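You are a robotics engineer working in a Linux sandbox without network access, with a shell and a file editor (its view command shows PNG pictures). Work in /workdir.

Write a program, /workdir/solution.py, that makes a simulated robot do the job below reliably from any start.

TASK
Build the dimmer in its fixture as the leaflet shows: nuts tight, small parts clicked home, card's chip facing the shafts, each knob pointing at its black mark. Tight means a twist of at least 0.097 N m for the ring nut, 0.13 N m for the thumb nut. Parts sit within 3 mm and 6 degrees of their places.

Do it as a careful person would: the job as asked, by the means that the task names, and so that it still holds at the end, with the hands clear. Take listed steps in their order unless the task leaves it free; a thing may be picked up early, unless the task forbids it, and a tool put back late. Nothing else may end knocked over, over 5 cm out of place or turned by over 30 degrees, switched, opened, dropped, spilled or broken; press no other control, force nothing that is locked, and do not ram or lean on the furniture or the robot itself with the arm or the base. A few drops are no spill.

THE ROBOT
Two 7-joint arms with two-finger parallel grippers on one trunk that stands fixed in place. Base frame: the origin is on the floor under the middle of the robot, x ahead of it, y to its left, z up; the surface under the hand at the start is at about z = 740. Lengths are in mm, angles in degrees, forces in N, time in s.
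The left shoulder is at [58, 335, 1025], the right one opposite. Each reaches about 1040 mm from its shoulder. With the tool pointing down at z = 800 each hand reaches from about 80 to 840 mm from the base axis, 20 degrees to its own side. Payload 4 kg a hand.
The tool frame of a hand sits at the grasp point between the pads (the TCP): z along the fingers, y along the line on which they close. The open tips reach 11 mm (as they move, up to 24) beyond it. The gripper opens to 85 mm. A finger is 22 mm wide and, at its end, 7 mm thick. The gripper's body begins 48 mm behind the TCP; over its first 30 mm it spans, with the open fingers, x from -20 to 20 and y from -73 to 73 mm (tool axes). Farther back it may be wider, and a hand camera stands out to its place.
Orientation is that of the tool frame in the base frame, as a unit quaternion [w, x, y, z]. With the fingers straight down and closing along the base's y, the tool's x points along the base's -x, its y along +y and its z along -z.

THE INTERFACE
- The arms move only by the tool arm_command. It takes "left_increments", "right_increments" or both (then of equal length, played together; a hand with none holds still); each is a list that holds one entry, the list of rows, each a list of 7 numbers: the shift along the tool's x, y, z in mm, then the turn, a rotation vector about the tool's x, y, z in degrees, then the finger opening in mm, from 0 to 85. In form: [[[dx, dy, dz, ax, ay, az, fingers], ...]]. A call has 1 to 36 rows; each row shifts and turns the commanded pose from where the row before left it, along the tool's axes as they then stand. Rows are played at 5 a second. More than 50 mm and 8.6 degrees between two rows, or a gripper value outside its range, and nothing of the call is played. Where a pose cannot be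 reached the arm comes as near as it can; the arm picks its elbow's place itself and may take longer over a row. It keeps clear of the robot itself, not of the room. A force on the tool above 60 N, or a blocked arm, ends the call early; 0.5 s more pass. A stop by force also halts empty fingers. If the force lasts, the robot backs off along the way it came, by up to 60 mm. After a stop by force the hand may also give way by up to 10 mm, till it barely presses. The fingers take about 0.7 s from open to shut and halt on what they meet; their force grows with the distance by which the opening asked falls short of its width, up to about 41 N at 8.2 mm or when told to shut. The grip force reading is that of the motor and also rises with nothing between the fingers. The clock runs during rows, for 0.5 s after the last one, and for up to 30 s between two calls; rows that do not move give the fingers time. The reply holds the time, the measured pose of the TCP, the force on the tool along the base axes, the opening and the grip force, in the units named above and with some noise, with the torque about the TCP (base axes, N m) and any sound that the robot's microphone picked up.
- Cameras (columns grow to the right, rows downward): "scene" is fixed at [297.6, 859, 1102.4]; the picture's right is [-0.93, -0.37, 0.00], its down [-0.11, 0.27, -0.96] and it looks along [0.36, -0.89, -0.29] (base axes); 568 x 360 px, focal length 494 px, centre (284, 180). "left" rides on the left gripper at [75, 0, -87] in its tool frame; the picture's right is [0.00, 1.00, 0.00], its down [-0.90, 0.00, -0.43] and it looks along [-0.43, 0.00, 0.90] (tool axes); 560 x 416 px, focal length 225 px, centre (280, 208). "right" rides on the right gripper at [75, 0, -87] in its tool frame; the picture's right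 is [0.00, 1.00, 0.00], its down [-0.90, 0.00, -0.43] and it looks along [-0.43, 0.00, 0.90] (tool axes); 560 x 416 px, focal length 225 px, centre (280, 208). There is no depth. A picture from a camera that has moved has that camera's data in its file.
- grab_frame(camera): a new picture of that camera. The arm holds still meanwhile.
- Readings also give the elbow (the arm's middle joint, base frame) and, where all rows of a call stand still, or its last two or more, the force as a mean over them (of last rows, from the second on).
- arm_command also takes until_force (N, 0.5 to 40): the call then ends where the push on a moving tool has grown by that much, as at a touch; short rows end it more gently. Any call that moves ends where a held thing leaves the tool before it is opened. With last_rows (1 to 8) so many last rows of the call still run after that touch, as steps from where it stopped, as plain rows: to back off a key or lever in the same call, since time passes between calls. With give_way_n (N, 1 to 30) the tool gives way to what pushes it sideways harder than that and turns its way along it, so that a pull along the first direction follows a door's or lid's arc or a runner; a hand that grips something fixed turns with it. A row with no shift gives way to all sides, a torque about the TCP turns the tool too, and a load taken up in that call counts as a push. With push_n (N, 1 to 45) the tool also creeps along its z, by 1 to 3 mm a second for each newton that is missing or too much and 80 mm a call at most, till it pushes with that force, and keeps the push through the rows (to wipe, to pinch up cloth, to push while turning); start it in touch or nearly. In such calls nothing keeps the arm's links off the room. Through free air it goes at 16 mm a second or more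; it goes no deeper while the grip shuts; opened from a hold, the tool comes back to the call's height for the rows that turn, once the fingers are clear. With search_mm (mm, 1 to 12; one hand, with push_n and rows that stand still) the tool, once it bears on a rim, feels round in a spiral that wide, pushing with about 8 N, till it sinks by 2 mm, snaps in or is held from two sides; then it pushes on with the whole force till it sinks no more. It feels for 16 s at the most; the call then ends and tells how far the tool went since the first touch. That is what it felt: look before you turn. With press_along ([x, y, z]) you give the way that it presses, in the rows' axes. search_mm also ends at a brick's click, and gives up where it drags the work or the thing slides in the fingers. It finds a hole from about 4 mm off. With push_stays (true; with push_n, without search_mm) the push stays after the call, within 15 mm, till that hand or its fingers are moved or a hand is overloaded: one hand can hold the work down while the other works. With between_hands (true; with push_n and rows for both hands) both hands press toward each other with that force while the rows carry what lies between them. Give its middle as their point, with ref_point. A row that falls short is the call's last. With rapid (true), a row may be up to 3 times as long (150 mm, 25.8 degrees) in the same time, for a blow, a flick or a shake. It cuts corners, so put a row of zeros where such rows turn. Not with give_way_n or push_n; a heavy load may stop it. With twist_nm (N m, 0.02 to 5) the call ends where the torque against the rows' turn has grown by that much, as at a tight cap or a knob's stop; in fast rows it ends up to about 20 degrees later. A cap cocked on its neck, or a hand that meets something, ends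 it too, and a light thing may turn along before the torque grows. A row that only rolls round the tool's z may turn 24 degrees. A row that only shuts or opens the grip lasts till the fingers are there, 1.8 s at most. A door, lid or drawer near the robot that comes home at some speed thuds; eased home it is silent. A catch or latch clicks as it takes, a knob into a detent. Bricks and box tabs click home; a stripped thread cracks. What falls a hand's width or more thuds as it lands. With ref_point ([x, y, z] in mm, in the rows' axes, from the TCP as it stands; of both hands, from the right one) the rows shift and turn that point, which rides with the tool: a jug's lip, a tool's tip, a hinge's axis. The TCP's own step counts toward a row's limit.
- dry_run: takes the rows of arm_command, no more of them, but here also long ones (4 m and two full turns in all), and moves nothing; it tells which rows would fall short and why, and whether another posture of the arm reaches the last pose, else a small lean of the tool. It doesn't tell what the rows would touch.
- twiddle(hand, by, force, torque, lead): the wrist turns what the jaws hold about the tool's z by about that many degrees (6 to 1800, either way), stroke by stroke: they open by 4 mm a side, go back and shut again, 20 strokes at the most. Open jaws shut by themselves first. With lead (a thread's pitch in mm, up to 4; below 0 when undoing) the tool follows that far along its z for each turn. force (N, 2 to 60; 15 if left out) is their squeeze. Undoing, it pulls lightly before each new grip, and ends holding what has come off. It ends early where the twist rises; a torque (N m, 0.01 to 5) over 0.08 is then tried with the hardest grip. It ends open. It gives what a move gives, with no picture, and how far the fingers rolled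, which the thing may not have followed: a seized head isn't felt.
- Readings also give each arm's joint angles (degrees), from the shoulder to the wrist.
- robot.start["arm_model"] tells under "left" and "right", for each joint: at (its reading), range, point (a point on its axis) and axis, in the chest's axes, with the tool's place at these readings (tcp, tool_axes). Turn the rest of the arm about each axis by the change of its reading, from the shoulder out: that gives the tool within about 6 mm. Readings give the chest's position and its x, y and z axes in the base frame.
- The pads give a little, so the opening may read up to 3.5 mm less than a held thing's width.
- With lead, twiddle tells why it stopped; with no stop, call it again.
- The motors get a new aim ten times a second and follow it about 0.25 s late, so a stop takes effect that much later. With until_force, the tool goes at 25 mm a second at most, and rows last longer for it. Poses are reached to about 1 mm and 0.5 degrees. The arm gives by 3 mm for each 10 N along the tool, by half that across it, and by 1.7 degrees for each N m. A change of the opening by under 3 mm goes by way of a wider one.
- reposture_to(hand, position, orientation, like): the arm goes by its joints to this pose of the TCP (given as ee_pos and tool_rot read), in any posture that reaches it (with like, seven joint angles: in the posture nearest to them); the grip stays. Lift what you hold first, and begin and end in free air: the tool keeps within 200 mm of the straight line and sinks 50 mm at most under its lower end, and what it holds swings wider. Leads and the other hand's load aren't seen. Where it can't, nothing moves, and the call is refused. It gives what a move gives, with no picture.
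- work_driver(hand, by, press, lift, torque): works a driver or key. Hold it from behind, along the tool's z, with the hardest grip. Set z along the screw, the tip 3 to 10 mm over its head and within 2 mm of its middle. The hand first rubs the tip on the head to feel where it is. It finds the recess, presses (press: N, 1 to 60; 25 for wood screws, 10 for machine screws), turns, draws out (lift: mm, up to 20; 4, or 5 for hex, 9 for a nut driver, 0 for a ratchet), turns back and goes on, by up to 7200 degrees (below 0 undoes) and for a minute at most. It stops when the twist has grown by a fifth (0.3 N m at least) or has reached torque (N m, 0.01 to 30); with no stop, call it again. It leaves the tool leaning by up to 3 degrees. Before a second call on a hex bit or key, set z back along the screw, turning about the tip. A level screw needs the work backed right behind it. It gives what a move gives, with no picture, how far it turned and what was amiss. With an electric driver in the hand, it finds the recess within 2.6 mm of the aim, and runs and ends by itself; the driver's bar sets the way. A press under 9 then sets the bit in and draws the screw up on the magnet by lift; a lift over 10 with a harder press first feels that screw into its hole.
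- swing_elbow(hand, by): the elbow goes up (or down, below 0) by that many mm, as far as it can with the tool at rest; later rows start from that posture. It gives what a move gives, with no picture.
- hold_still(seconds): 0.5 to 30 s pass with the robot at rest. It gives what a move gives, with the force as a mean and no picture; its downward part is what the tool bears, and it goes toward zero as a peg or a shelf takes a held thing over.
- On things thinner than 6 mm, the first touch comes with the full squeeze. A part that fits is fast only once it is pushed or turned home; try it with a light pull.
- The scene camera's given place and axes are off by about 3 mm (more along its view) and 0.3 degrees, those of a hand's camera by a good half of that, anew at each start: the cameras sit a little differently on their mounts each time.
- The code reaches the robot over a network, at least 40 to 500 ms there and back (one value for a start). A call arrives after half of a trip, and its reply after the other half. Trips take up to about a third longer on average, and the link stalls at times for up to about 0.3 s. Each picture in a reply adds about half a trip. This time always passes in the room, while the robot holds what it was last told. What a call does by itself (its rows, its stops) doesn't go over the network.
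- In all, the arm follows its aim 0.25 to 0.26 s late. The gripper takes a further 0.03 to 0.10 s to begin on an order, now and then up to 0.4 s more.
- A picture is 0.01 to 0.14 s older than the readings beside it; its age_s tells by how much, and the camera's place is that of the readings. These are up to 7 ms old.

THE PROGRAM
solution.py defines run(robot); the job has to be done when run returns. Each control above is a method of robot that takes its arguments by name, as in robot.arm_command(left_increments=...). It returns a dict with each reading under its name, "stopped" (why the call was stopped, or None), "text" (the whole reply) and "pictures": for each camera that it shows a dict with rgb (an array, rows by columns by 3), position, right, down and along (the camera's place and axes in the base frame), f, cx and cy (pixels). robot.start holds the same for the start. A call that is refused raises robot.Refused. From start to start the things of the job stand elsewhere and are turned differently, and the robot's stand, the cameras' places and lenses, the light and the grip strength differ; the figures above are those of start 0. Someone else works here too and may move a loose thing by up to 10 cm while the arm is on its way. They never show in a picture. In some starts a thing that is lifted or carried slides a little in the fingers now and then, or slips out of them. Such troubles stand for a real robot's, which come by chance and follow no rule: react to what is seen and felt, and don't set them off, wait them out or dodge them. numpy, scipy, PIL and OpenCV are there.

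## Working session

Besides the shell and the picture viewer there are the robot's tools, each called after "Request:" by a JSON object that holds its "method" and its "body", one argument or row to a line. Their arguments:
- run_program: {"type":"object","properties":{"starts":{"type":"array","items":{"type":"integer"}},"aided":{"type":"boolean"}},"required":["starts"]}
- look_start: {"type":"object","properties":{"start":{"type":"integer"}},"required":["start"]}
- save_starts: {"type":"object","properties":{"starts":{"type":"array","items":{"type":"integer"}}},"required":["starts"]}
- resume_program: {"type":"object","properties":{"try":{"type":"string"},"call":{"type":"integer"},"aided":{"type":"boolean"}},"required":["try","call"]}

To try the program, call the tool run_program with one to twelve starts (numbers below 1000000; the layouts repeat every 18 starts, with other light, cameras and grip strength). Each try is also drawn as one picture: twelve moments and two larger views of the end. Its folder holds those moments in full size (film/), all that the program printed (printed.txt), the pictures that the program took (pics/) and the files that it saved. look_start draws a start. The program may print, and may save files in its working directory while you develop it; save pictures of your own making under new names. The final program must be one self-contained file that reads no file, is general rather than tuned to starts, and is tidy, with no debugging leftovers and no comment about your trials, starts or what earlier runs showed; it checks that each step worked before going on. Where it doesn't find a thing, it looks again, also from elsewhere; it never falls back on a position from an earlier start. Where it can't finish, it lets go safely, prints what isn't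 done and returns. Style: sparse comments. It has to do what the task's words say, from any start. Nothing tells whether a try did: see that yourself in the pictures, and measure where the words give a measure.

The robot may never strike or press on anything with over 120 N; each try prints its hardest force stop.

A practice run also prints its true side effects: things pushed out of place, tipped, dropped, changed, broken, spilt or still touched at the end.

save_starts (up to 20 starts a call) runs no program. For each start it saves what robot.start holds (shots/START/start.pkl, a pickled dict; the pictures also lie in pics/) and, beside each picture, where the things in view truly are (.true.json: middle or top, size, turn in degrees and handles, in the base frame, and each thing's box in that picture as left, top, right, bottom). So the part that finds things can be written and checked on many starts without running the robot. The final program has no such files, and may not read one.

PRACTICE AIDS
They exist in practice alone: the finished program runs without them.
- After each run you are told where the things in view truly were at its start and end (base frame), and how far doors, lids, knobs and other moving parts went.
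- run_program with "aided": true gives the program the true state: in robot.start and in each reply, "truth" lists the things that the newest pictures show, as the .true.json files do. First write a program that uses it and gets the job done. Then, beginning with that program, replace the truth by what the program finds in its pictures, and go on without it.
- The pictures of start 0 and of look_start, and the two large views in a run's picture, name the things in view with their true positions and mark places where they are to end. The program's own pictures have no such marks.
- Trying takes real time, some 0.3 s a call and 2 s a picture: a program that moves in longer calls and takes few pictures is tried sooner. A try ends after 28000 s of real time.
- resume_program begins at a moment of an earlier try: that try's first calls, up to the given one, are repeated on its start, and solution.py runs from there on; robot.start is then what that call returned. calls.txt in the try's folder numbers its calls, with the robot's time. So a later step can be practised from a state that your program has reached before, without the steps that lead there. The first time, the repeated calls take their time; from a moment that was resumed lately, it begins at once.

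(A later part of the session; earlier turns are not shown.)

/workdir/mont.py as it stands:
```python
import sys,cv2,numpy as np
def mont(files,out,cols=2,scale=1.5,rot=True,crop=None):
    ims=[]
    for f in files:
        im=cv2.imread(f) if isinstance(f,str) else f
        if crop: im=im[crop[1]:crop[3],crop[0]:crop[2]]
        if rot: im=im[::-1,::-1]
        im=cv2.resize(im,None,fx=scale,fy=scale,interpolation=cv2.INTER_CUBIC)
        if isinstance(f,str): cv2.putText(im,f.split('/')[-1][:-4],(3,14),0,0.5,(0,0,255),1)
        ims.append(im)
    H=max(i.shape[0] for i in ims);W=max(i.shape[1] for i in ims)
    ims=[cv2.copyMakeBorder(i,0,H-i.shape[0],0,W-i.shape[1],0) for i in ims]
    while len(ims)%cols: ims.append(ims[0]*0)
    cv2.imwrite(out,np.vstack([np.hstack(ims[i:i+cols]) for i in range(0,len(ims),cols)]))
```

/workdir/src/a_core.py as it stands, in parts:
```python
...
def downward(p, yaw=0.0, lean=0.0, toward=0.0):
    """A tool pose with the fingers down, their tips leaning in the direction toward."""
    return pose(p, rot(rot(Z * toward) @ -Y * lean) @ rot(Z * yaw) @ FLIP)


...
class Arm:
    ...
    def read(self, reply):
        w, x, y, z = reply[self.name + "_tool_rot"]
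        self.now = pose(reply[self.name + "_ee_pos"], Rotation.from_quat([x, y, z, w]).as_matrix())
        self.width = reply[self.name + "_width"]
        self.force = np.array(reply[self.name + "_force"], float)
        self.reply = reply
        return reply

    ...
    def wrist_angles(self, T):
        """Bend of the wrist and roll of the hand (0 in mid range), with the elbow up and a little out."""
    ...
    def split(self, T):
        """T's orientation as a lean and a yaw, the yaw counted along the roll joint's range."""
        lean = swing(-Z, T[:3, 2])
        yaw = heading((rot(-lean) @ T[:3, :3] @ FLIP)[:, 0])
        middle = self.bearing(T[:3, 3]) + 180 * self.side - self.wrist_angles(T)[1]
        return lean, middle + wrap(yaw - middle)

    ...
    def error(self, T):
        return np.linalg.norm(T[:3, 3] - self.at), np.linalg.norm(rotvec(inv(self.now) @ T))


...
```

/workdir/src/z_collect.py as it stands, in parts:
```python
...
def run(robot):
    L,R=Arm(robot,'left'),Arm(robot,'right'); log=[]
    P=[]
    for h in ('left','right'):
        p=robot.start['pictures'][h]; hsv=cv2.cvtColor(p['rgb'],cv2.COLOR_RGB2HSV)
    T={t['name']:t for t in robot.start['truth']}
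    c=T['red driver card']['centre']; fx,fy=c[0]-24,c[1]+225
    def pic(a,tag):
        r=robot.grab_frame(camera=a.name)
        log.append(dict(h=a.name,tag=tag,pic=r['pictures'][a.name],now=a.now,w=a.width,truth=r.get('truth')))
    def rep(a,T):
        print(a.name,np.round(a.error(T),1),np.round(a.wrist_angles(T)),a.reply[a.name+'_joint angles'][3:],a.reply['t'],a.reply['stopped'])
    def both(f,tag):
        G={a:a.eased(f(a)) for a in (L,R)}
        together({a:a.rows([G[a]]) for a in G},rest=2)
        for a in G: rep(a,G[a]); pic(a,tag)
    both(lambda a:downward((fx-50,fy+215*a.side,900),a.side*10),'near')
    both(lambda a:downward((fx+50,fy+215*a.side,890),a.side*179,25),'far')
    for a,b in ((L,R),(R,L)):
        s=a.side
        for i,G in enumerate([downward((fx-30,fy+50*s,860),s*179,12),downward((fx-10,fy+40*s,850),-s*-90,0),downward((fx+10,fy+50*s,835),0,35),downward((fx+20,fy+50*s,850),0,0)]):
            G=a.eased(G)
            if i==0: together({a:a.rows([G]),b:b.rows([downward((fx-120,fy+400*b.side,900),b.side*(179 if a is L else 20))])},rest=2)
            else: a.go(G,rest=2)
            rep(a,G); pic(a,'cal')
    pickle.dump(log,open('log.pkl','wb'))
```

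```bash
cd /workdir; ls -la --time-style=full-iso runs/*/log.pkl runs/*/solution.py; cat runs/*start3/printed.txt runs/*start13/printed.txt
```

```text
-rw-r--r-- 1 agent agent     2184 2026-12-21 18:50:38.196023487 +0000 runs/002_start0/solution.py
-rw-r--r-- 1 agent agent 28679913 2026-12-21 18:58:09.319510227 +0000 runs/003_start0/log.pkl
-rw-r--r-- 1 agent agent     3979 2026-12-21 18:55:03.036283981 +0000 runs/003_start0/solution.py
-rw-r--r-- 1 agent agent  8420518 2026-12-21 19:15:28.912513844 +0000 runs/004_start13/log.pkl
-rw-r--r-- 1 agent agent     7954 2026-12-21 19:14:44.528511558 +0000 runs/004_start13/solution.py
-rw-r--r-- 1 agent agent  8420571 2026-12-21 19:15:27.612513777 +0000 runs/004_start2/log.pkl
-rw-r--r-- 1 agent agent     7954 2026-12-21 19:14:44.373957446 +0000 runs/004_start2/solution.py
-rw-r--r-- 1 agent agent  8420550 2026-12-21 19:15:28.708513834 +0000 runs/004_start3/log.pkl
-rw-r--r-- 1 agent agent     7954 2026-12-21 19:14:43.274902592 +0000 runs/004_start3/solution.py
-rw-r--r-- 1 agent agent  8420546 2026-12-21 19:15:27.860513790 +0000 runs/004_start9/log.pkl
-rw-r--r-- 1 agent agent     7954 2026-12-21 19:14:44.127409641 +0000 runs/004_start9/solution.py
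left [2.6 0.2] [  78. -153.] [49.6, 25.3, 79.5, 146.5] 2.2 None
right [2.8 0.3] [ 77. 155.] [49.5, 51.1, 87.5, 137.5] 2.2 None
left [ 75. 144.] [44. 25.] [51.7, 91.7, 100.9, 175.2] 5.5 None
right [ 75.1 145.1] [ 44. -23.] [52.2, 85.5, 97.7, 175.6] 5.5 None
left [2.6 0.2] [64. 34.] [48.4, 98.9, 94.9, -53.3] 12.5 None
left [1.5 0.3] [ 86. -64.] [17.6, 92.6, 96.1, 54.8] 16.0 None
left [0.9 0.4] [  33. -109.] [75.3, -64.2, 37.1, -169.2] 29.1 None
left [ 7.4 10.4] [  79. -155.] [51.9, -84.4, 78.9, -175.3] 30.9 None
right [3.6 0.3] [ 62. -33.] [51.5, 76.9, 83.2, -52.9] 33.8 None
right [2.2 0.3] [86. 65.] [19.9, 76.5, 93.8, 55.5] 37.3 None
right [0.6 0.4] [ 31. 109.] [77.1, -47.5, 28.0, -175.2] 47.2 None
right [6.6 9.5] [ 83. 157.] [49.1, -84.2, 82.3, -175.7] 49.1 None
left [2.  0.3] [  54. -147.] [100.8, 12.1, 53.3, 149.2] 1.9 None
right [3.3 0.3] [ 55. 138.] [96.8, 20.6, 56.3, 131.7] 1.9 None
left [ 57.9 110.9] [24. 48.] [103.5, 92.6, 117.4, 175.2] 6.7 None
right [ 54.1 105.1] [ 29. -59.] [99.2, 89.3, 106.9, 175.4] 6.7 None
left [1.4 0.2] [40. 55.] [99.3, 77.5, 79.7, -87.7] 15.8 None
left [0.7 0.2] [ 56. -51.] [83.0, 75.6, 92.6, 13.0] 19.4 None
left [1.2 0.5] [ 32. -57.] [116.9, -42.3, 1.1, -176.5] 29.6 None
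left [0.8 0.4] [  58. -144.] [80.9, -42.0, 67.5, -175.0] 32.0 None
right [2.2 0.5] [ 46. -60.] [89.1, 66.0, 69.2, -84.8] 35.1 None
right [2.3 0.3] [61. 46.] [73.1, 67.0, 85.1, 15.2] 39.1 None
right [1.3 0.4] [36. 65.] [107.2, -55.9, 17.1, -176.5] 48.8 None
right [0.8 0.5] [ 63. 139.] [71.1, -63.9, 86.0, -175.4] 51.3 None
```

```bash
cd /workdir; rm -rf runs/004_*; sed -i 's/middle = self.bearing(T\[:3, 3\]) + 180 \* self.side - self.wrist_angles(T)\[1\]/middle = self.bearing(T[:3, 3]) + 180 + self.wrist_angles(T)[1]/' src/a_core.py
python3 - <<'E'
s=open('/workdir/src/z_collect.py').read()
s=s.replace("print(a.name,np.round(a.error(T),1),np.round(a.wrist_angles(T)),a.reply[a.name+'_joint angles'][3:],a.reply['t'],a.reply['stopped'])","print(a.name,np.round(a.error(T),1),np.round(a.wrist_angles(T)),a.reply[a.name+'_joint angles'][2:],a.reply[a.name+'_elbow'],a.reply['t'],a.reply['stopped'],file=out,flush=True)")
s=s.replace("log=[]\n","log=[]; out=open('out.txt','w')\n",1)
s=s.replace("downward((fx+10,fy+50*s,835),0,35),downward((fx+20,fy+50*s,850),0,0)","downward((fx+20,fy+50*s,850),0,0),downward((fx+30,fy+50*s,835),0,30)")
open('/workdir/src/z_collect.py','w').write(s)
E
cat src/a_core.py src/z_collect.py > solution.py
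```

```text
(no output)
```

Request:
{"method": "run_program", "body": {
  "starts": [0,1,2,3,5,6,9,11,13,14,16,17],
  "aided": true
}}

```text
start 0: the program ran to its end; ended at 34 s after 22 calls; force stops 0; side effects: none; picture: runs/005_start0/film.png
truly, at the start (base frame, mm): dimmer board middle [781.0, 231.0, 764.0], turned 49.0 degrees; dimmer cover middle [766.0, -4.0, 755.0], turned 91.0 degrees; blue relay middle [829.0, -111.0, 749.0], turned 87.0 degrees; red driver card middle [664.0, -235.0, 753.0], turned -90.0 degrees; ceramic fuse middle [664.0, -325.0, 755.0], turned -90.0 degrees; ring nut middle [669.0, 379.0, 744.0], turned -116.0 degrees; red knob middle [565.0, 186.0, 749.0], turned -22.0 degrees; red lamp lens middle [605.0, -415.0, 749.0], turned -179.0 degrees; ring nut middle [525.0, 273.0, 744.0], turned -61.0 degrees; yellow knob middle [848.0, 357.0, 749.0], turned 140.0 degrees; yellow lamp lens middle [535.0, 22.0, 749.0], turned -60.0 degrees; ring nut middle [510.0, 131.0, 744.0], turned -62.0 degrees; green knob middle [666.0, 192.0, 749.0], turned 24.0 degrees; green lamp lens middle [631.0, 128.0, 755.0], turned 157.0 degrees; ring nut middle [509.0, 62.0, 744.0], turned -36.0 degrees; blue knob middle [610.0, 200.0, 749.0], turned 20.0 degrees
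truly, at the end (base frame, mm): dimmer board middle [781.0, 231.0, 764.0], turned 49.0 degrees; dimmer cover middle [766.0, -4.0, 755.0], turned 91.0 degrees; blue relay middle [829.0, -111.0, 749.0], turned 87.0 degrees; red driver card middle [664.0, -235.0, 753.0], turned -90.0 degrees; ring nut middle [669.0, 379.0, 744.0], turned -116.0 degrees; red knob middle [565.0, 186.0, 749.0], turned -22.0 degrees; ring nut middle [525.0, 273.0, 744.0], turned -61.0 degrees; yellow knob middle [848.0, 357.0, 749.0], turned 140.0 degrees; yellow lamp lens middle [535.0, 22.0, 749.0], turned -60.0 degrees; ring nut middle [510.0, 131.0, 744.0], turned -62.0 degrees; green knob middle [666.0, 192.0, 749.0], turned 24.0 degrees; green lamp lens middle [631.0, 128.0, 755.0], turned 157.0 degrees; ring nut middle [509.0, 62.0, 744.0], turned -36.0 degrees; blue knob middle [610.0, 200.0, 749.0], turned 20.0 degrees; blue lamp lens middle [487.0, -304.0, 749.0], turned 173.0 degrees; thumb nut middle [589.0, 311.0, 746.0], turned 163.0 degrees

start 1: the program ran to its end; ended at 34 s after 22 calls; force stops 0; side effects: none; picture: runs/005_start1/film.png
truly, at the start (base frame, mm): dimmer board middle [786.0, 139.0, 764.0], turned 6.0 degrees; dimmer cover middle [784.0, -100.0, 755.0], turned 54.0 degrees; blue relay middle [801.0, -315.0, 749.0], turned -5.0 degrees; red driver card middle [664.0, -235.0, 753.0], turned -90.0 degrees; ceramic fuse middle [665.0, -325.0, 755.0], turned -90.0 degrees; ring nut middle [634.0, 344.0, 744.0], turned 133.0 degrees; red knob middle [747.0, 209.0, 749.0], turned -99.0 degrees; red lamp lens middle [531.0, -22.0, 749.0], turned 157.0 degrees; ring nut middle [486.0, 202.0, 744.0], turned -97.0 degrees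; yellow knob middle [604.0, 303.0, 749.0], turned -22.0 degrees; yellow lamp lens middle [519.0, 40.0, 749.0], turned -8.0 degrees; ring nut middle [627.0, 239.0, 744.0], turned -142.0 degrees; green knob middle [676.0, 218.0, 749.0], turned 32.0 degrees; green lamp lens middle [488.0, 59.0, 749.0], turned 145.0 degrees; ring nut middle [597.0, 194.0, 744.0], turned -171.0 degrees; blue knob middle [671.0, 290.0, 749.0], turned -105.0 degrees
truly, at the end (base frame, mm): dimmer board middle [786.0, 139.0, 764.0], turned 6.0 degrees; dimmer cover middle [784.0, -100.0, 755.0], turned 54.0 degrees; blue relay middle [801.0, -315.0, 749.0], turned -5.0 degrees; red driver card middle [664.0, -235.0, 753.0], turned -90.0 degrees; ring nut middle [634.0, 344.0, 744.0], turned 133.0 degrees; red knob middle [747.0, 209.0, 749.0], turned -99.0 degrees; ring nut middle [627.0, 239.0, 744.0], turned -142.0 degrees; green knob middle [676.0, 218.0, 749.0], turned 32.0 degrees; blue knob middle [671.0, 290.0, 749.0], turned -105.0 degrees; dimmer chassis middle [640.0, -10.0, 770.0], turned -90.0 degrees; blue lid middle [655.0, 535.0, 757.0], turned -90.0 degrees; leaflet middle [992.0, 85.0, 873.0], turned -89.0 degrees

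start 2: the program ran to its end; ended at 34 s after 22 calls; force stops 0; side effects: none; picture: runs/005_start2/film.png
truly, at the start (base frame, mm): dimmer board middle [721.0, 240.0, 764.0], turned -69.0 degrees; dimmer cover middle [770.0, -68.0, 755.0], turned -72.0 degrees; blue relay middle [469.0, 78.0, 749.0], turned 60.0 degrees; red driver card middle [664.0, -285.0, 753.0], turned -90.0 degrees; ceramic fuse middle [664.0, -375.0, 755.0], turned -90.0 degrees; ring nut middle [556.0, 279.0, 744.0], turned -37.0 degrees; red knob middle [521.0, 168.0, 749.0], turned 63.0 degrees; red lamp lens middle [879.0, -299.0, 749.0], turned 102.0 degrees; ring nut middle [584.0, 119.0, 744.0], turned -164.0 degrees; yellow knob middle [614.0, 311.0, 749.0], turned 148.0 degrees; yellow lamp lens middle [775.0, -315.0, 749.0], turned -156.0 degrees; ring nut middle [550.0, 113.0, 744.0], turned -87.0 degrees; green knob middle [726.0, 87.0, 749.0], turned 167.0 degrees; green lamp lens middle [520.0, -142.0, 749.0], turned -105.0 degrees; ring nut middle [507.0, 103.0, 744.0], turned -82.0 degrees; blue knob middle [575.0, 199.0, 749.0], turned -164.0 degrees
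truly, at the end (base frame, mm): dimmer board middle [721.0, 240.0, 764.0], turned -69.0 degrees; dimmer cover middle [770.0, -68.0, 755.0], turned -72.0 degrees; blue relay middle [469.0, 78.0, 749.0], turned 60.0 degrees; red driver card middle [664.0, -285.0, 753.0], turned -90.0 degrees; ring nut middle [556.0, 279.0, 744.0], turned -37.0 degrees; red knob middle [521.0, 168.0, 749.0], turned 63.0 degrees; red lamp lens middle [879.0, -299.0, 749.0], turned 102.0 degrees; yellow knob middle [614.0, 311.0, 749.0], turned 148.0 degrees; yellow lamp lens middle [775.0, -315.0, 749.0], turned -156.0 degrees; ring nut middle [550.0, 113.0, 744.0], turned -87.0 degrees; green knob middle [726.0, 87.0, 749.0], turned 167.0 degrees; green lamp lens middle [520.0, -142.0, 749.0], turned -105.0 degrees; ring nut middle [507.0, 103.0, 744.0], turned -82.0 degrees; blue knob middle [575.0, 199.0, 749.0], turned -164.0 degrees; blue lamp lens middle [718.0, -251.0, 749.0], turned -1.0 degrees; thumb nut middle [507.0, 277.0, 746.0], turned 127.0 degrees

start 3: the program ran to its end; ended at 32 s after 22 calls; force stops 0; side effects: none; picture: runs/005_start3/film.png
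truly, at the start (base frame, mm): dimmer board middle [879.0, 247.0, 764.0], turned -35.0 degrees; dimmer cover middle [898.0, -93.0, 755.0], turned -73.0 degrees; blue relay middle [647.0, -53.0, 749.0], turned 161.0 degrees; red driver card middle [764.0, -235.0, 753.0], turned -90.0 degrees; ceramic fuse middle [764.0, -325.0, 755.0], turned -90.0 degrees; ring nut middle [726.0, 282.0, 744.0], turned 6.0 degrees; red knob middle [671.0, 180.0, 749.0], turned 99.0 degrees; red lamp lens middle [598.0, -399.0, 749.0], turned 0.0 degrees; ring nut middle [710.0, 344.0, 744.0], turned -112.0 degrees; yellow knob middle [784.0, 346.0, 749.0], turned -24.0 degrees; yellow lamp lens middle [578.0, -343.0, 749.0], turned -117.0 degrees; ring nut middle [682.0, 231.0, 744.0], turned -88.0 degrees; green knob middle [666.0, 4.0, 749.0], turned 134.0 degrees; green lamp lens middle [634.0, 76.0, 749.0], turned 168.0 degrees; ring nut middle [584.0, 109.0, 744.0], turned -89.0 degrees; blue knob middle [643.0, 268.0, 749.0], turned -96.0 degrees
truly, at the end (base frame, mm): dimmer board middle [879.0, 247.0, 764.0], turned -35.0 degrees; dimmer cover middle [898.0, -93.0, 755.0], turned -73.0 degrees; blue relay middle [647.0, -53.0, 749.0], turned 161.0 degrees; red driver card middle [764.0, -235.0, 753.0], turned -90.0 degrees; ceramic fuse middle [764.0, -325.0, 755.0], turned -90.0 degrees; ring nut middle [726.0, 282.0, 744.0], turned 6.0 degrees; red knob middle [671.0, 180.0, 749.0], turned 99.0 degrees; ring nut middle [710.0, 344.0, 744.0], turned -112.0 degrees; yellow knob middle [784.0, 346.0, 749.0], turned -24.0 degrees; ring nut middle [682.0, 231.0, 744.0], turned -88.0 degrees; green knob middle [666.0, 4.0, 749.0], turned 134.0 degrees; ring nut middle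 [584.0, 109.0, 744.0], turned -89.0 degrees; blue knob middle [643.0, 268.0, 749.0], turned -96.0 degrees; thumb nut middle [628.0, 227.0, 746.0], turned 112.0 degrees; thumb nut middle [606.0, 164.0, 746.0], turned 50.0 degrees; dimmer chassis middle [740.0, -10.0, 770.0], turned -90.0 degrees

start 5: the program ran to its end; ended at 33 s after 22 calls; force stops 0; side effects: none; picture: runs/005_start5/film.png
truly, at the start (base frame, mm): dimmer board middle [832.0, 239.0, 764.0], turned 86.0 degrees; dimmer cover middle [825.0, 18.0, 755.0], turned -122.0 degrees; blue relay middle [560.0, -76.0, 749.0], turned 85.0 degrees; red driver card middle [714.0, -235.0, 753.0], turned -90.0 degrees; ceramic fuse middle [715.0, -325.0, 755.0], turned -90.0 degrees; ring nut middle [569.0, 338.0, 744.0], turned -82.0 degrees; red knob middle [724.0, 232.0, 749.0], turned -160.0 degrees; red lamp lens middle [611.0, -47.0, 749.0], turned 84.0 degrees; ring nut middle [635.0, 336.0, 744.0], turned 156.0 degrees; yellow knob middle [687.0, 335.0, 749.0], turned -168.0 degrees; yellow lamp lens middle [874.0, -147.0, 749.0], turned -44.0 degrees; ring nut middle [521.0, 109.0, 744.0], turned -157.0 degrees; green knob middle [587.0, 94.0, 749.0], turned 135.0 degrees; green lamp lens middle [626.0, 74.0, 749.0], turned -8.0 degrees; ring nut middle [588.0, 42.0, 744.0], turned 46.0 degrees; blue knob middle [627.0, 182.0, 749.0], turned -86.0 degrees
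truly, at the end (base frame, mm): dimmer board middle [832.0, 239.0, 764.0], turned 86.0 degrees; dimmer cover middle [825.0, 18.0, 755.0], turned -122.0 degrees; red driver card middle [714.0, -235.0, 753.0], turned -90.0 degrees; ceramic fuse middle [715.0, -325.0, 755.0], turned -90.0 degrees; red knob middle [724.0, 232.0, 749.0], turned -160.0 degrees; yellow knob middle [687.0, 335.0, 749.0], turned -168.0 degrees; yellow lamp lens middle [874.0, -147.0, 749.0], turned -44.0 degrees; green knob middle [587.0, 94.0, 749.0], turned 135.0 degrees; blue knob middle [627.0, 182.0, 749.0], turned -86.0 degrees; blue lamp lens middle [738.0, -436.0, 749.0], turned -88.0 degrees; thumb nut middle [559.0, 258.0, 746.0], turned -57.0 degrees; thumb nut middle [570.0, 156.0, 746.0], turned -100.0 degrees; dimmer chassis middle [690.0, -10.0, 770.0], turned -90.0 degrees; blue lid middle [705.0, 535.0, 757.0], turned -90.0 degrees; leaflet middle [1054.0, 50.0, 873.0], turned -95.0 degrees; grey wipe box middle [705.0, 745.0, 760.0], turned -90.0 degrees

start 6: the program ran to its end; ended at 34 s after 22 calls; force stops 0; side effects: none; picture: runs/005_start6/film.png
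truly, at the start (base frame, mm): dimmer board middle [839.0, 82.0, 764.0], turned -57.0 degrees; dimmer cover middle [816.0, -150.0, 755.0], turned 83.0 degrees; blue relay middle [612.0, -238.0, 749.0], turned 59.0 degrees; red driver card middle [714.0, -285.0, 753.0], turned -90.0 degrees; ring nut middle [537.0, 151.0, 744.0], turned -79.0 degrees; red knob middle [616.0, 182.0, 749.0], turned -56.0 degrees; red lamp lens middle [575.0, -80.0, 749.0], turned 165.0 degrees; ring nut middle [725.0, 250.0, 744.0], turned -123.0 degrees; yellow knob middle [761.0, 303.0, 749.0], turned 142.0 degrees; ring nut middle [732.0, 211.0, 744.0], turned -115.0 degrees; green knob middle [691.0, 143.0, 749.0], turned -154.0 degrees; green lamp lens middle [571.0, -285.0, 749.0], turned 45.0 degrees; ring nut middle [586.0, 14.0, 744.0], turned 160.0 degrees; blue knob middle [739.0, 133.0, 749.0], turned 1.0 degrees; blue lamp lens middle [610.0, -316.0, 749.0], turned -144.0 degrees; thumb nut middle [556.0, 274.0, 746.0], turned 14.0 degrees
truly, at the end (base frame, mm): dimmer board middle [839.0, 82.0, 764.0], turned -57.0 degrees; dimmer cover middle [816.0, -150.0, 755.0], turned 83.0 degrees; blue relay middle [612.0, -238.0, 749.0], turned 59.0 degrees; red driver card middle [714.0, -285.0, 753.0], turned -90.0 degrees; ring nut middle [537.0, 151.0, 744.0], turned -79.0 degrees; yellow knob middle [761.0, 303.0, 749.0], turned 142.0 degrees; yellow lamp lens middle [832.0, -304.0, 749.0], turned 162.0 degrees; green knob middle [691.0, 143.0, 749.0], turned -154.0 degrees; ring nut middle [586.0, 14.0, 744.0], turned 160.0 degrees; blue knob middle [739.0, 133.0, 749.0], turned 1.0 degrees; thumb nut middle [556.0, 274.0, 746.0], turned 14.0 degrees; thumb nut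 middle [584.0, 77.0, 746.0], turned -58.0 degrees; dimmer chassis middle [690.0, -60.0, 770.0], turned -90.0 degrees; blue lid middle [705.0, 485.0, 757.0], turned -90.0 degrees; leaflet middle [1035.0, 2.0, 873.0], turned -85.0 degrees

start 9: the program ran to its end; ended at 32 s after 22 calls; force stops 0; side effects: none; picture: runs/005_start9/film.png
truly, at the start (base frame, mm): dimmer board middle [784.0, 286.0, 764.0], turned 37.0 degrees; dimmer cover middle [756.0, 56.0, 755.0], turned -72.0 degrees; blue relay middle [427.0, -27.0, 749.0], turned 80.0 degrees; red driver card middle [614.0, -235.0, 753.0], turned -90.0 degrees; ceramic fuse middle [614.0, -325.0, 755.0], turned -90.0 degrees; ring nut middle [482.0, 321.0, 744.0], turned 43.0 degrees; red knob middle [622.0, 185.0, 749.0], turned 19.0 degrees; red lamp lens middle [575.0, -322.0, 753.0], turned 65.0 degrees; ring nut middle [538.0, 208.0, 744.0], turned -118.0 degrees; yellow knob middle [664.0, 329.0, 749.0], turned -83.0 degrees; yellow lamp lens middle [673.0, -159.0, 749.0], turned 107.0 degrees; ring nut middle [556.0, 302.0, 744.0], turned -167.0 degrees; green knob middle [560.0, 162.0, 749.0], turned -154.0 degrees; green lamp lens middle [460.0, 6.0, 749.0], turned -56.0 degrees; ring nut middle [512.0, 145.0, 744.0], turned -34.0 degrees; blue knob middle [498.0, 252.0, 749.0], turned -107.0 degrees
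truly, at the end (base frame, mm): dimmer board middle [784.0, 286.0, 764.0], turned 37.0 degrees; dimmer cover middle [756.0, 56.0, 755.0], turned -72.0 degrees; blue relay middle [427.0, -27.0, 749.0], turned 80.0 degrees; red driver card middle [614.0, -235.0, 753.0], turned -90.0 degrees; red knob middle [622.0, 185.0, 749.0], turned 19.0 degrees; yellow knob middle [664.0, 329.0, 749.0], turned -83.0 degrees; yellow lamp lens middle [673.0, -159.0, 749.0], turned 107.0 degrees; green knob middle [560.0, 162.0, 749.0], turned -154.0 degrees; blue lamp lens middle [734.0, -147.0, 749.0], turned 66.0 degrees; dimmer chassis middle [590.0, -10.0, 770.0], turned -90.0 degrees; blue lid middle [605.0, 535.0, 757.0], turned -90.0 degrees; leaflet middle [952.0, -11.0, 873.0], turned -90.0 degrees

start 11: the program ran to its end; ended at 33 s after 22 calls; force stops 0; side effects: none; picture: runs/005_start11/film.png
truly, at the start (base frame, mm): dimmer board middle [829.0, 248.0, 764.0], turned -81.0 degrees; dimmer cover middle [836.0, 18.0, 755.0], turned -99.0 degrees; blue relay middle [843.0, -165.0, 749.0], turned -30.0 degrees; red driver card middle [714.0, -185.0, 753.0], turned -90.0 degrees; ceramic fuse middle [714.0, -275.0, 755.0], turned -90.0 degrees; ring nut middle [632.0, 396.0, 744.0], turned 105.0 degrees; red knob middle [657.0, 236.0, 749.0], turned -36.0 degrees; red lamp lens middle [896.0, -202.0, 749.0], turned 64.0 degrees; ring nut middle [543.0, 272.0, 744.0], turned 62.0 degrees; yellow knob middle [742.0, 293.0, 749.0], turned -49.0 degrees; yellow lamp lens middle [543.0, -78.0, 749.0], turned -89.0 degrees; ring nut middle [573.0, 201.0, 744.0], turned 20.0 degrees; green knob middle [753.0, 242.0, 749.0], turned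 51.0 degrees; green lamp lens middle [570.0, 169.0, 749.0], turned 86.0 degrees; ring nut middle [560.0, 135.0, 744.0], turned -121.0 degrees; blue knob middle [625.0, 282.0, 749.0], turned 105.0 degrees
truly, at the end (base frame, mm): dimmer board middle [829.0, 248.0, 764.0], turned -81.0 degrees; dimmer cover middle [836.0, 18.0, 755.0], turned -99.0 degrees; blue relay middle [843.0, -165.0, 749.0], turned -30.0 degrees; red driver card middle [714.0, -185.0, 753.0], turned -90.0 degrees; ceramic fuse middle [714.0, -275.0, 755.0], turned -90.0 degrees; red knob middle [657.0, 236.0, 749.0], turned -36.0 degrees; red lamp lens middle [896.0, -202.0, 749.0], turned 64.0 degrees; ring nut middle [543.0, 272.0, 744.0], turned 62.0 degrees; yellow knob middle [742.0, 293.0, 749.0], turned -49.0 degrees; yellow lamp lens middle [543.0, -78.0, 749.0], turned -89.0 degrees; ring nut middle [573.0, 201.0, 744.0], turned 20.0 degrees; green knob middle [753.0, 242.0, 749.0], turned 51.0 degrees; green lamp lens middle [570.0, 169.0, 749.0], turned 86.0 degrees; ring nut middle [560.0, 135.0, 744.0], turned -121.0 degrees; blue knob middle [625.0, 282.0, 749.0], turned 105.0 degrees; blue lamp lens middle [619.0, -123.0, 749.0], turned 117.0 degrees

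start 13: the program ran to its end; ended at 33 s after 22 calls; force stops 0; side effects: none; picture: runs/005_start13/film.png
truly, at the start (base frame, mm): dimmer board middle [825.0, 303.0, 764.0], turned 75.0 degrees; dimmer cover middle [647.0, 79.0, 755.0], turned 99.0 degrees; blue relay middle [454.0, -257.0, 749.0], turned 120.0 degrees; red driver card middle [564.0, -185.0, 753.0], turned -90.0 degrees; ceramic fuse middle [564.0, -275.0, 755.0], turned -90.0 degrees; ring nut middle [616.0, 349.0, 744.0], turned -126.0 degrees; red knob middle [639.0, 276.0, 749.0], turned -175.0 degrees; red lamp lens middle [515.0, -253.0, 753.0], turned 116.0 degrees; ring nut middle [563.0, 286.0, 744.0], turned 127.0 degrees; yellow knob middle [679.0, 330.0, 749.0], turned 166.0 degrees; yellow lamp lens middle [419.0, -350.0, 749.0], turned -62.0 degrees; ring nut middle [462.0, 203.0, 744.0], turned 70.0 degrees; green knob middle [621.0, 223.0, 749.0], turned 91.0 degrees; green lamp lens middle [449.0, -78.0, 749.0], turned -12.0 degrees; ring nut middle [404.0, 72.0, 744.0], turned 65.0 degrees; blue knob middle [435.0, 311.0, 749.0], turned 10.0 degrees
truly, at the end (base frame, mm): dimmer board middle [825.0, 303.0, 764.0], turned 75.0 degrees; dimmer cover middle [647.0, 79.0, 755.0], turned 99.0 degrees; blue relay middle [454.0, -257.0, 749.0], turned 120.0 degrees; red driver card middle [564.0, -185.0, 753.0], turned -90.0 degrees; ring nut middle [616.0, 349.0, 744.0], turned -126.0 degrees; red knob middle [639.0, 276.0, 749.0], turned -175.0 degrees; ring nut middle [563.0, 286.0, 744.0], turned 127.0 degrees; yellow knob middle [679.0, 330.0, 749.0], turned 166.0 degrees; ring nut middle [462.0, 203.0, 744.0], turned 70.0 degrees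; green knob middle [621.0, 223.0, 749.0], turned 91.0 degrees; green lamp lens middle [449.0, -78.0, 749.0], turned -12.0 degrees; ring nut middle [404.0, 72.0, 744.0], turned 65.0 degrees; blue knob middle [435.0, 311.0, 749.0], turned 10.0 degrees; thumb nut middle [424.0, 393.0, 746.0], turned -180.0 degrees; thumb nut middle [413.0, 177.0, 746.0], turned -121.0 degrees; dimmer chassis middle [540.0, 40.0, 770.0], turned -90.0 degrees

start 14: the program ran to its end; ended at 35 s after 22 calls; force stops 0; side effects: none; picture: runs/005_start14/film.png
truly, at the start (base frame, mm): dimmer board middle [824.0, 348.0, 764.0], turned 170.0 degrees; dimmer cover middle [744.0, 88.0, 755.0], turned 103.0 degrees; blue relay middle [569.0, -181.0, 749.0], turned 141.0 degrees; red driver card middle [664.0, -185.0, 753.0], turned -90.0 degrees; ceramic fuse middle [664.0, -275.0, 755.0], turned -90.0 degrees; ring nut middle [576.0, 304.0, 744.0], turned -173.0 degrees; red knob middle [772.0, 258.0, 749.0], turned -95.0 degrees; red lamp lens middle [489.0, 4.0, 749.0], turned 147.0 degrees; ring nut middle [538.0, 333.0, 744.0], turned -100.0 degrees; yellow knob middle [736.0, 427.0, 749.0], turned 73.0 degrees; yellow lamp lens middle [775.0, -97.0, 749.0], turned -116.0 degrees; ring nut middle [543.0, 187.0, 744.0], turned -44.0 degrees; green knob middle [670.0, 277.0, 749.0], turned 25.0 degrees; green lamp lens middle [625.0, -303.0, 753.0], turned 119.0 degrees; ring nut middle [608.0, 228.0, 744.0], turned -105.0 degrees; blue knob middle [679.0, 327.0, 749.0], turned -89.0 degrees
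truly, at the end (base frame, mm): dimmer board middle [824.0, 348.0, 764.0], turned 170.0 degrees; dimmer cover middle [744.0, 88.0, 755.0], turned 103.0 degrees; blue relay middle [569.0, -181.0, 749.0], turned 141.0 degrees; red driver card middle [664.0, -185.0, 753.0], turned -90.0 degrees; ring nut middle [576.0, 304.0, 744.0], turned -173.0 degrees; red knob middle [772.0, 258.0, 749.0], turned -95.0 degrees; red lamp lens middle [489.0, 4.0, 749.0], turned 147.0 degrees; ring nut middle [538.0, 333.0, 744.0], turned -100.0 degrees; yellow knob middle [736.0, 427.0, 749.0], turned 73.0 degrees; yellow lamp lens middle [775.0, -97.0, 749.0], turned -116.0 degrees; ring nut middle [543.0, 187.0, 744.0], turned -44.0 degrees; green knob middle [670.0, 277.0, 749.0], turned 25.0 degrees; ring nut middle [608.0, 228.0, 744.0], turned -105.0 degrees; blue knob middle [679.0, 327.0, 749.0], turned -89.0 degrees; blue lamp lens middle [630.0, -251.0, 753.0], turned -148.0 degrees; thumb nut middle [644.0, 386.0, 746.0], turned -87.0 degrees

start 16: the program ran to its end; ended at 40 s after 22 calls; force stops 0; side effects: none; picture: runs/005_start16/film.png
truly, at the start (base frame, mm): dimmer board middle [721.0, 233.0, 764.0], turned -104.0 degrees; dimmer cover middle [727.0, -65.0, 755.0], turned -92.0 degrees; blue relay middle [722.0, -247.0, 749.0], turned 88.0 degrees; red driver card middle [614.0, -285.0, 753.0], turned -90.0 degrees; ceramic fuse middle [614.0, -375.0, 755.0], turned -90.0 degrees; ring nut middle [457.0, 308.0, 744.0], turned 177.0 degrees; red knob middle [631.0, 145.0, 749.0], turned 165.0 degrees; red lamp lens middle [456.0, -276.0, 749.0], turned -93.0 degrees; ring nut middle [603.0, 275.0, 744.0], turned 48.0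 degrees; yellow knob middle [559.0, 265.0, 749.0], turned -1.0 degrees; yellow lamp lens middle [763.0, -232.0, 749.0], turned -16.0 degrees; ring nut middle [430.0, 122.0, 744.0], turned 71.0 degrees; green knob middle [585.0, 149.0, 749.0], turned 12.0 degrees; green lamp lens middle [538.0, -469.0, 749.0], turned 16.0 degrees; ring nut middle [499.0, 41.0, 744.0], turned 0.0 degrees; blue knob middle [583.0, 196.0, 749.0], turned -95.0 degrees
truly, at the end (base frame, mm): dimmer board middle [721.0, 233.0, 764.0], turned -104.0 degrees; dimmer cover middle [727.0, -65.0, 755.0], turned -92.0 degrees; blue relay middle [722.0, -247.0, 749.0], turned 88.0 degrees; red driver card middle [614.0, -285.0, 753.0], turned -90.0 degrees; ceramic fuse middle [614.0, -375.0, 755.0], turned -90.0 degrees; ring nut middle [457.0, 308.0, 744.0], turned 177.0 degrees; red knob middle [631.0, 145.0, 749.0], turned 165.0 degrees; ring nut middle [603.0, 275.0, 744.0], turned 48.0 degrees; yellow knob middle [559.0, 265.0, 749.0], turned -1.0 degrees; yellow lamp lens middle [763.0, -232.0, 749.0], turned -16.0 degrees; ring nut middle [430.0, 122.0, 744.0], turned 71.0 degrees; green knob middle [585.0, 149.0, 749.0], turned 12.0 degrees; ring nut middle [499.0, 41.0, 744.0], turned 0.0 degrees; blue knob middle [583.0, 196.0, 749.0], turned -95.0 degrees; thumb nut middle [542.0, 134.0, 746.0], turned 51.0 degrees; thumb nut middle [439.0, 160.0, 746.0], turned 153.0 degrees

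start 17: the program ran to its end; ended at 34 s after 22 calls; force stops 0; side effects: none; picture: runs/005_start17/film.png
truly, at the start (base frame, mm): dimmer board middle [519.0, 44.0, 764.0], turned -80.0 degrees; dimmer cover middle [732.0, 90.0, 755.0], turned 87.0 degrees; blue relay middle [498.0, -79.0, 749.0], turned 27.0 degrees; red driver card middle [664.0, -185.0, 753.0], turned -90.0 degrees; ceramic fuse middle [665.0, -275.0, 755.0], turned -90.0 degrees; ring nut middle [583.0, 401.0, 744.0], turned 74.0 degrees; red knob middle [686.0, 304.0, 749.0], turned -63.0 degrees; red lamp lens middle [820.0, -159.0, 749.0], turned 24.0 degrees; ring nut middle [595.0, 315.0, 744.0], turned 136.0 degrees; yellow knob middle [758.0, 390.0, 749.0], turned -76.0 degrees; yellow lamp lens middle [817.0, -275.0, 749.0], turned 29.0 degrees; ring nut middle [512.0, 258.0, 744.0], turned -117.0 degrees; green knob middle [711.0, 241.0, 749.0], turned 130.0 degrees; ring nut middle [535.0, 166.0, 744.0], turned -105.0 degrees; blue knob middle [562.0, 363.0, 749.0], turned 18.0 degrees; blue lamp lens middle [737.0, -156.0, 749.0], turned 69.0 degrees
truly, at the end (base frame, mm): dimmer cover middle [732.0, 90.0, 755.0], turned 87.0 degrees; red driver card middle [664.0, -185.0, 753.0], turned -90.0 degrees; ring nut middle [583.0, 401.0, 744.0], turned 74.0 degrees; red knob middle [686.0, 304.0, 749.0], turned -63.0 degrees; red lamp lens middle [820.0, -159.0, 749.0], turned 24.0 degrees; ring nut middle [595.0, 315.0, 744.0], turned 136.0 degrees; yellow knob middle [758.0, 390.0, 749.0], turned -76.0 degrees; yellow lamp lens middle [817.0, -275.0, 749.0], turned 29.0 degrees; green knob middle [711.0, 241.0, 749.0], turned 130.0 degrees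; green lamp lens middle [829.0, 11.0, 749.0], turned 115.0 degrees; blue knob middle [562.0, 363.0, 749.0], turned 18.0 degrees; blue lamp lens middle [737.0, -156.0, 749.0], turned 69.0 degrees; dimmer chassis middle [640.0, 40.0, 770.0], turned -90.0 degrees; blue lid middle [655.0, 585.0, 757.0], turned -90.0 degrees; leaflet middle [1024.0, 36.0, 873.0], turned -90.0 degrees
```

```bash
cd /workdir; cat runs/005*start3/out.txt runs/005*start13/out.txt; df -h /workdir | tail -1
```

```text
left [2.6 0.2] [  78. -153.] [-30.5, 49.6, 25.3, 79.5, 146.5] [406.1, 335.0, 1261.9] 2.2 None
right [2.8 0.3] [ 77. 155.] [-60.7, 49.5, 51.1, 87.5, 137.5] [428.8, -398.0, 1221.1] 2.2 None
left [3.  0.4] [44. 25.] [8.8, 62.3, -2.7, 43.1, -8.8] [374.8, 247.5, 1292.0] 8.1 None
right [3.4 0.3] [ 44. -23.] [-27.6, 63.1, 37.2, 46.8, -30.1] [391.9, -354.2, 1281.0] 8.1 None
left [2.3 0.3] [64. 34.] [9.8, 50.6, -3.3, 61.9, -23.4] [369.2, 157.7, 1254.8] 10.4 None
left [1.7 0.3] [ 86. -64.] [-7.8, 19.4, 7.2, 85.5, 65.0] [429.5, 184.0, 1161.4] 14.0 None
left [2.1 0.3] [  79. -155.] [-16.5, 22.9, 16.4, 78.4, 153.9] [435.9, 202.5, 1166.2] 17.6 None
left [1.2 0.3] [  40. -127.] [-10.8, 62.3, 36.3, 38.6, 129.3] [385.9, 199.1, 1253.4] 19.6 None
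right [4.7 0.1] [ 62. -33.] [-29.2, 52.0, 33.5, 65.0, -39.0] [408.8, -254.4, 1245.4] 22.5 None
right [3.8 0.1] [86. 65.] [-40.6, 19.7, 38.9, 88.3, 59.9] [445.0, -215.3, 1148.7] 26.0 None
right [1.7 0.2] [ 83. 157.] [-47.5, 17.0, 46.5, 86.2, 151.5] [451.5, -225.1, 1139.5] 29.6 None
right [0.6 0.1] [ 38. 127.] [-37.2, 64.2, 65.4, 47.6, 116.3] [422.3, -272.3, 1233.2] 31.7 None
left [2.6 0.4] [  54. -147.] [-20.9, 100.8, 12.2, 53.4, 149.2] [256.8, 353.0, 1396.8] 1.8 None
right [3.  0.2] [ 55. 138.] [-32.7, 96.8, 20.9, 56.4, 131.2] [288.0, -341.0, 1380.5] 1.8 None
left [3.3 0.5] [24. 48.] [23.9, 110.1, -21.6, 20.0, 10.6] [242.0, 242.4, 1395.8] 8.0 None
right [3.3 0.2] [ 29. -59.] [19.6, 105.6, -4.2, 22.7, -14.9] [234.5, -217.9, 1390.2] 8.0 None
left [1.6 0.3] [40. 55.] [32.4, 101.9, -19.7, 38.3, -12.2] [210.6, 137.5, 1371.0] 10.7 None
left [1.6 0.5] [ 56. -51.] [3.6, 84.3, -3.3, 54.7, 65.0] [305.1, 194.8, 1342.3] 14.3 None
left [0.8 0.5] [  58. -144.] [-19.2, 79.3, 16.0, 57.8, 142.5] [347.6, 261.8, 1321.5] 18.0 None
left [0.5 0.3] [ 29. -79.] [13.3, 109.1, 42.5, 13.0, 105.8] [250.3, 158.4, 1364.1] 20.1 None
right [2.2 0.7] [ 46. -60.] [17.3, 91.0, -5.4, 42.8, -33.1] [233.2, -133.9, 1357.2] 23.2 None
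right [1.8 0.3] [61. 46.] [-11.7, 74.0, 10.1, 60.4, 48.1] [333.1, -188.7, 1314.8] 27.2 None
right [2.  0.3] [ 63. 139.] [-33.7, 68.5, 29.0, 66.7, 128.9] [379.9, -239.5, 1280.5] 30.9 None
right [2.1 0.2] [34. 84.] [-1.2, 99.2, 52.6, 25.7, 92.7] [270.4, -153.5, 1341.4] 33.0 None
/dev/vda        252G  1.7G   80G   3% /
```

```bash
cd /workdir
python3 -c "
from dev import *
ims=[]
for s in (2,13,14):
    L=pickle.load(open(f'runs/005_start{s}/log.pkl','rb'))
    ims+=[l['pic']['rgb'][...,::-1] for l in L[:4]]
mont(ims,'v/a.png',cols=4,scale=.8,rot=False)
"
```

```text
(no output)
```

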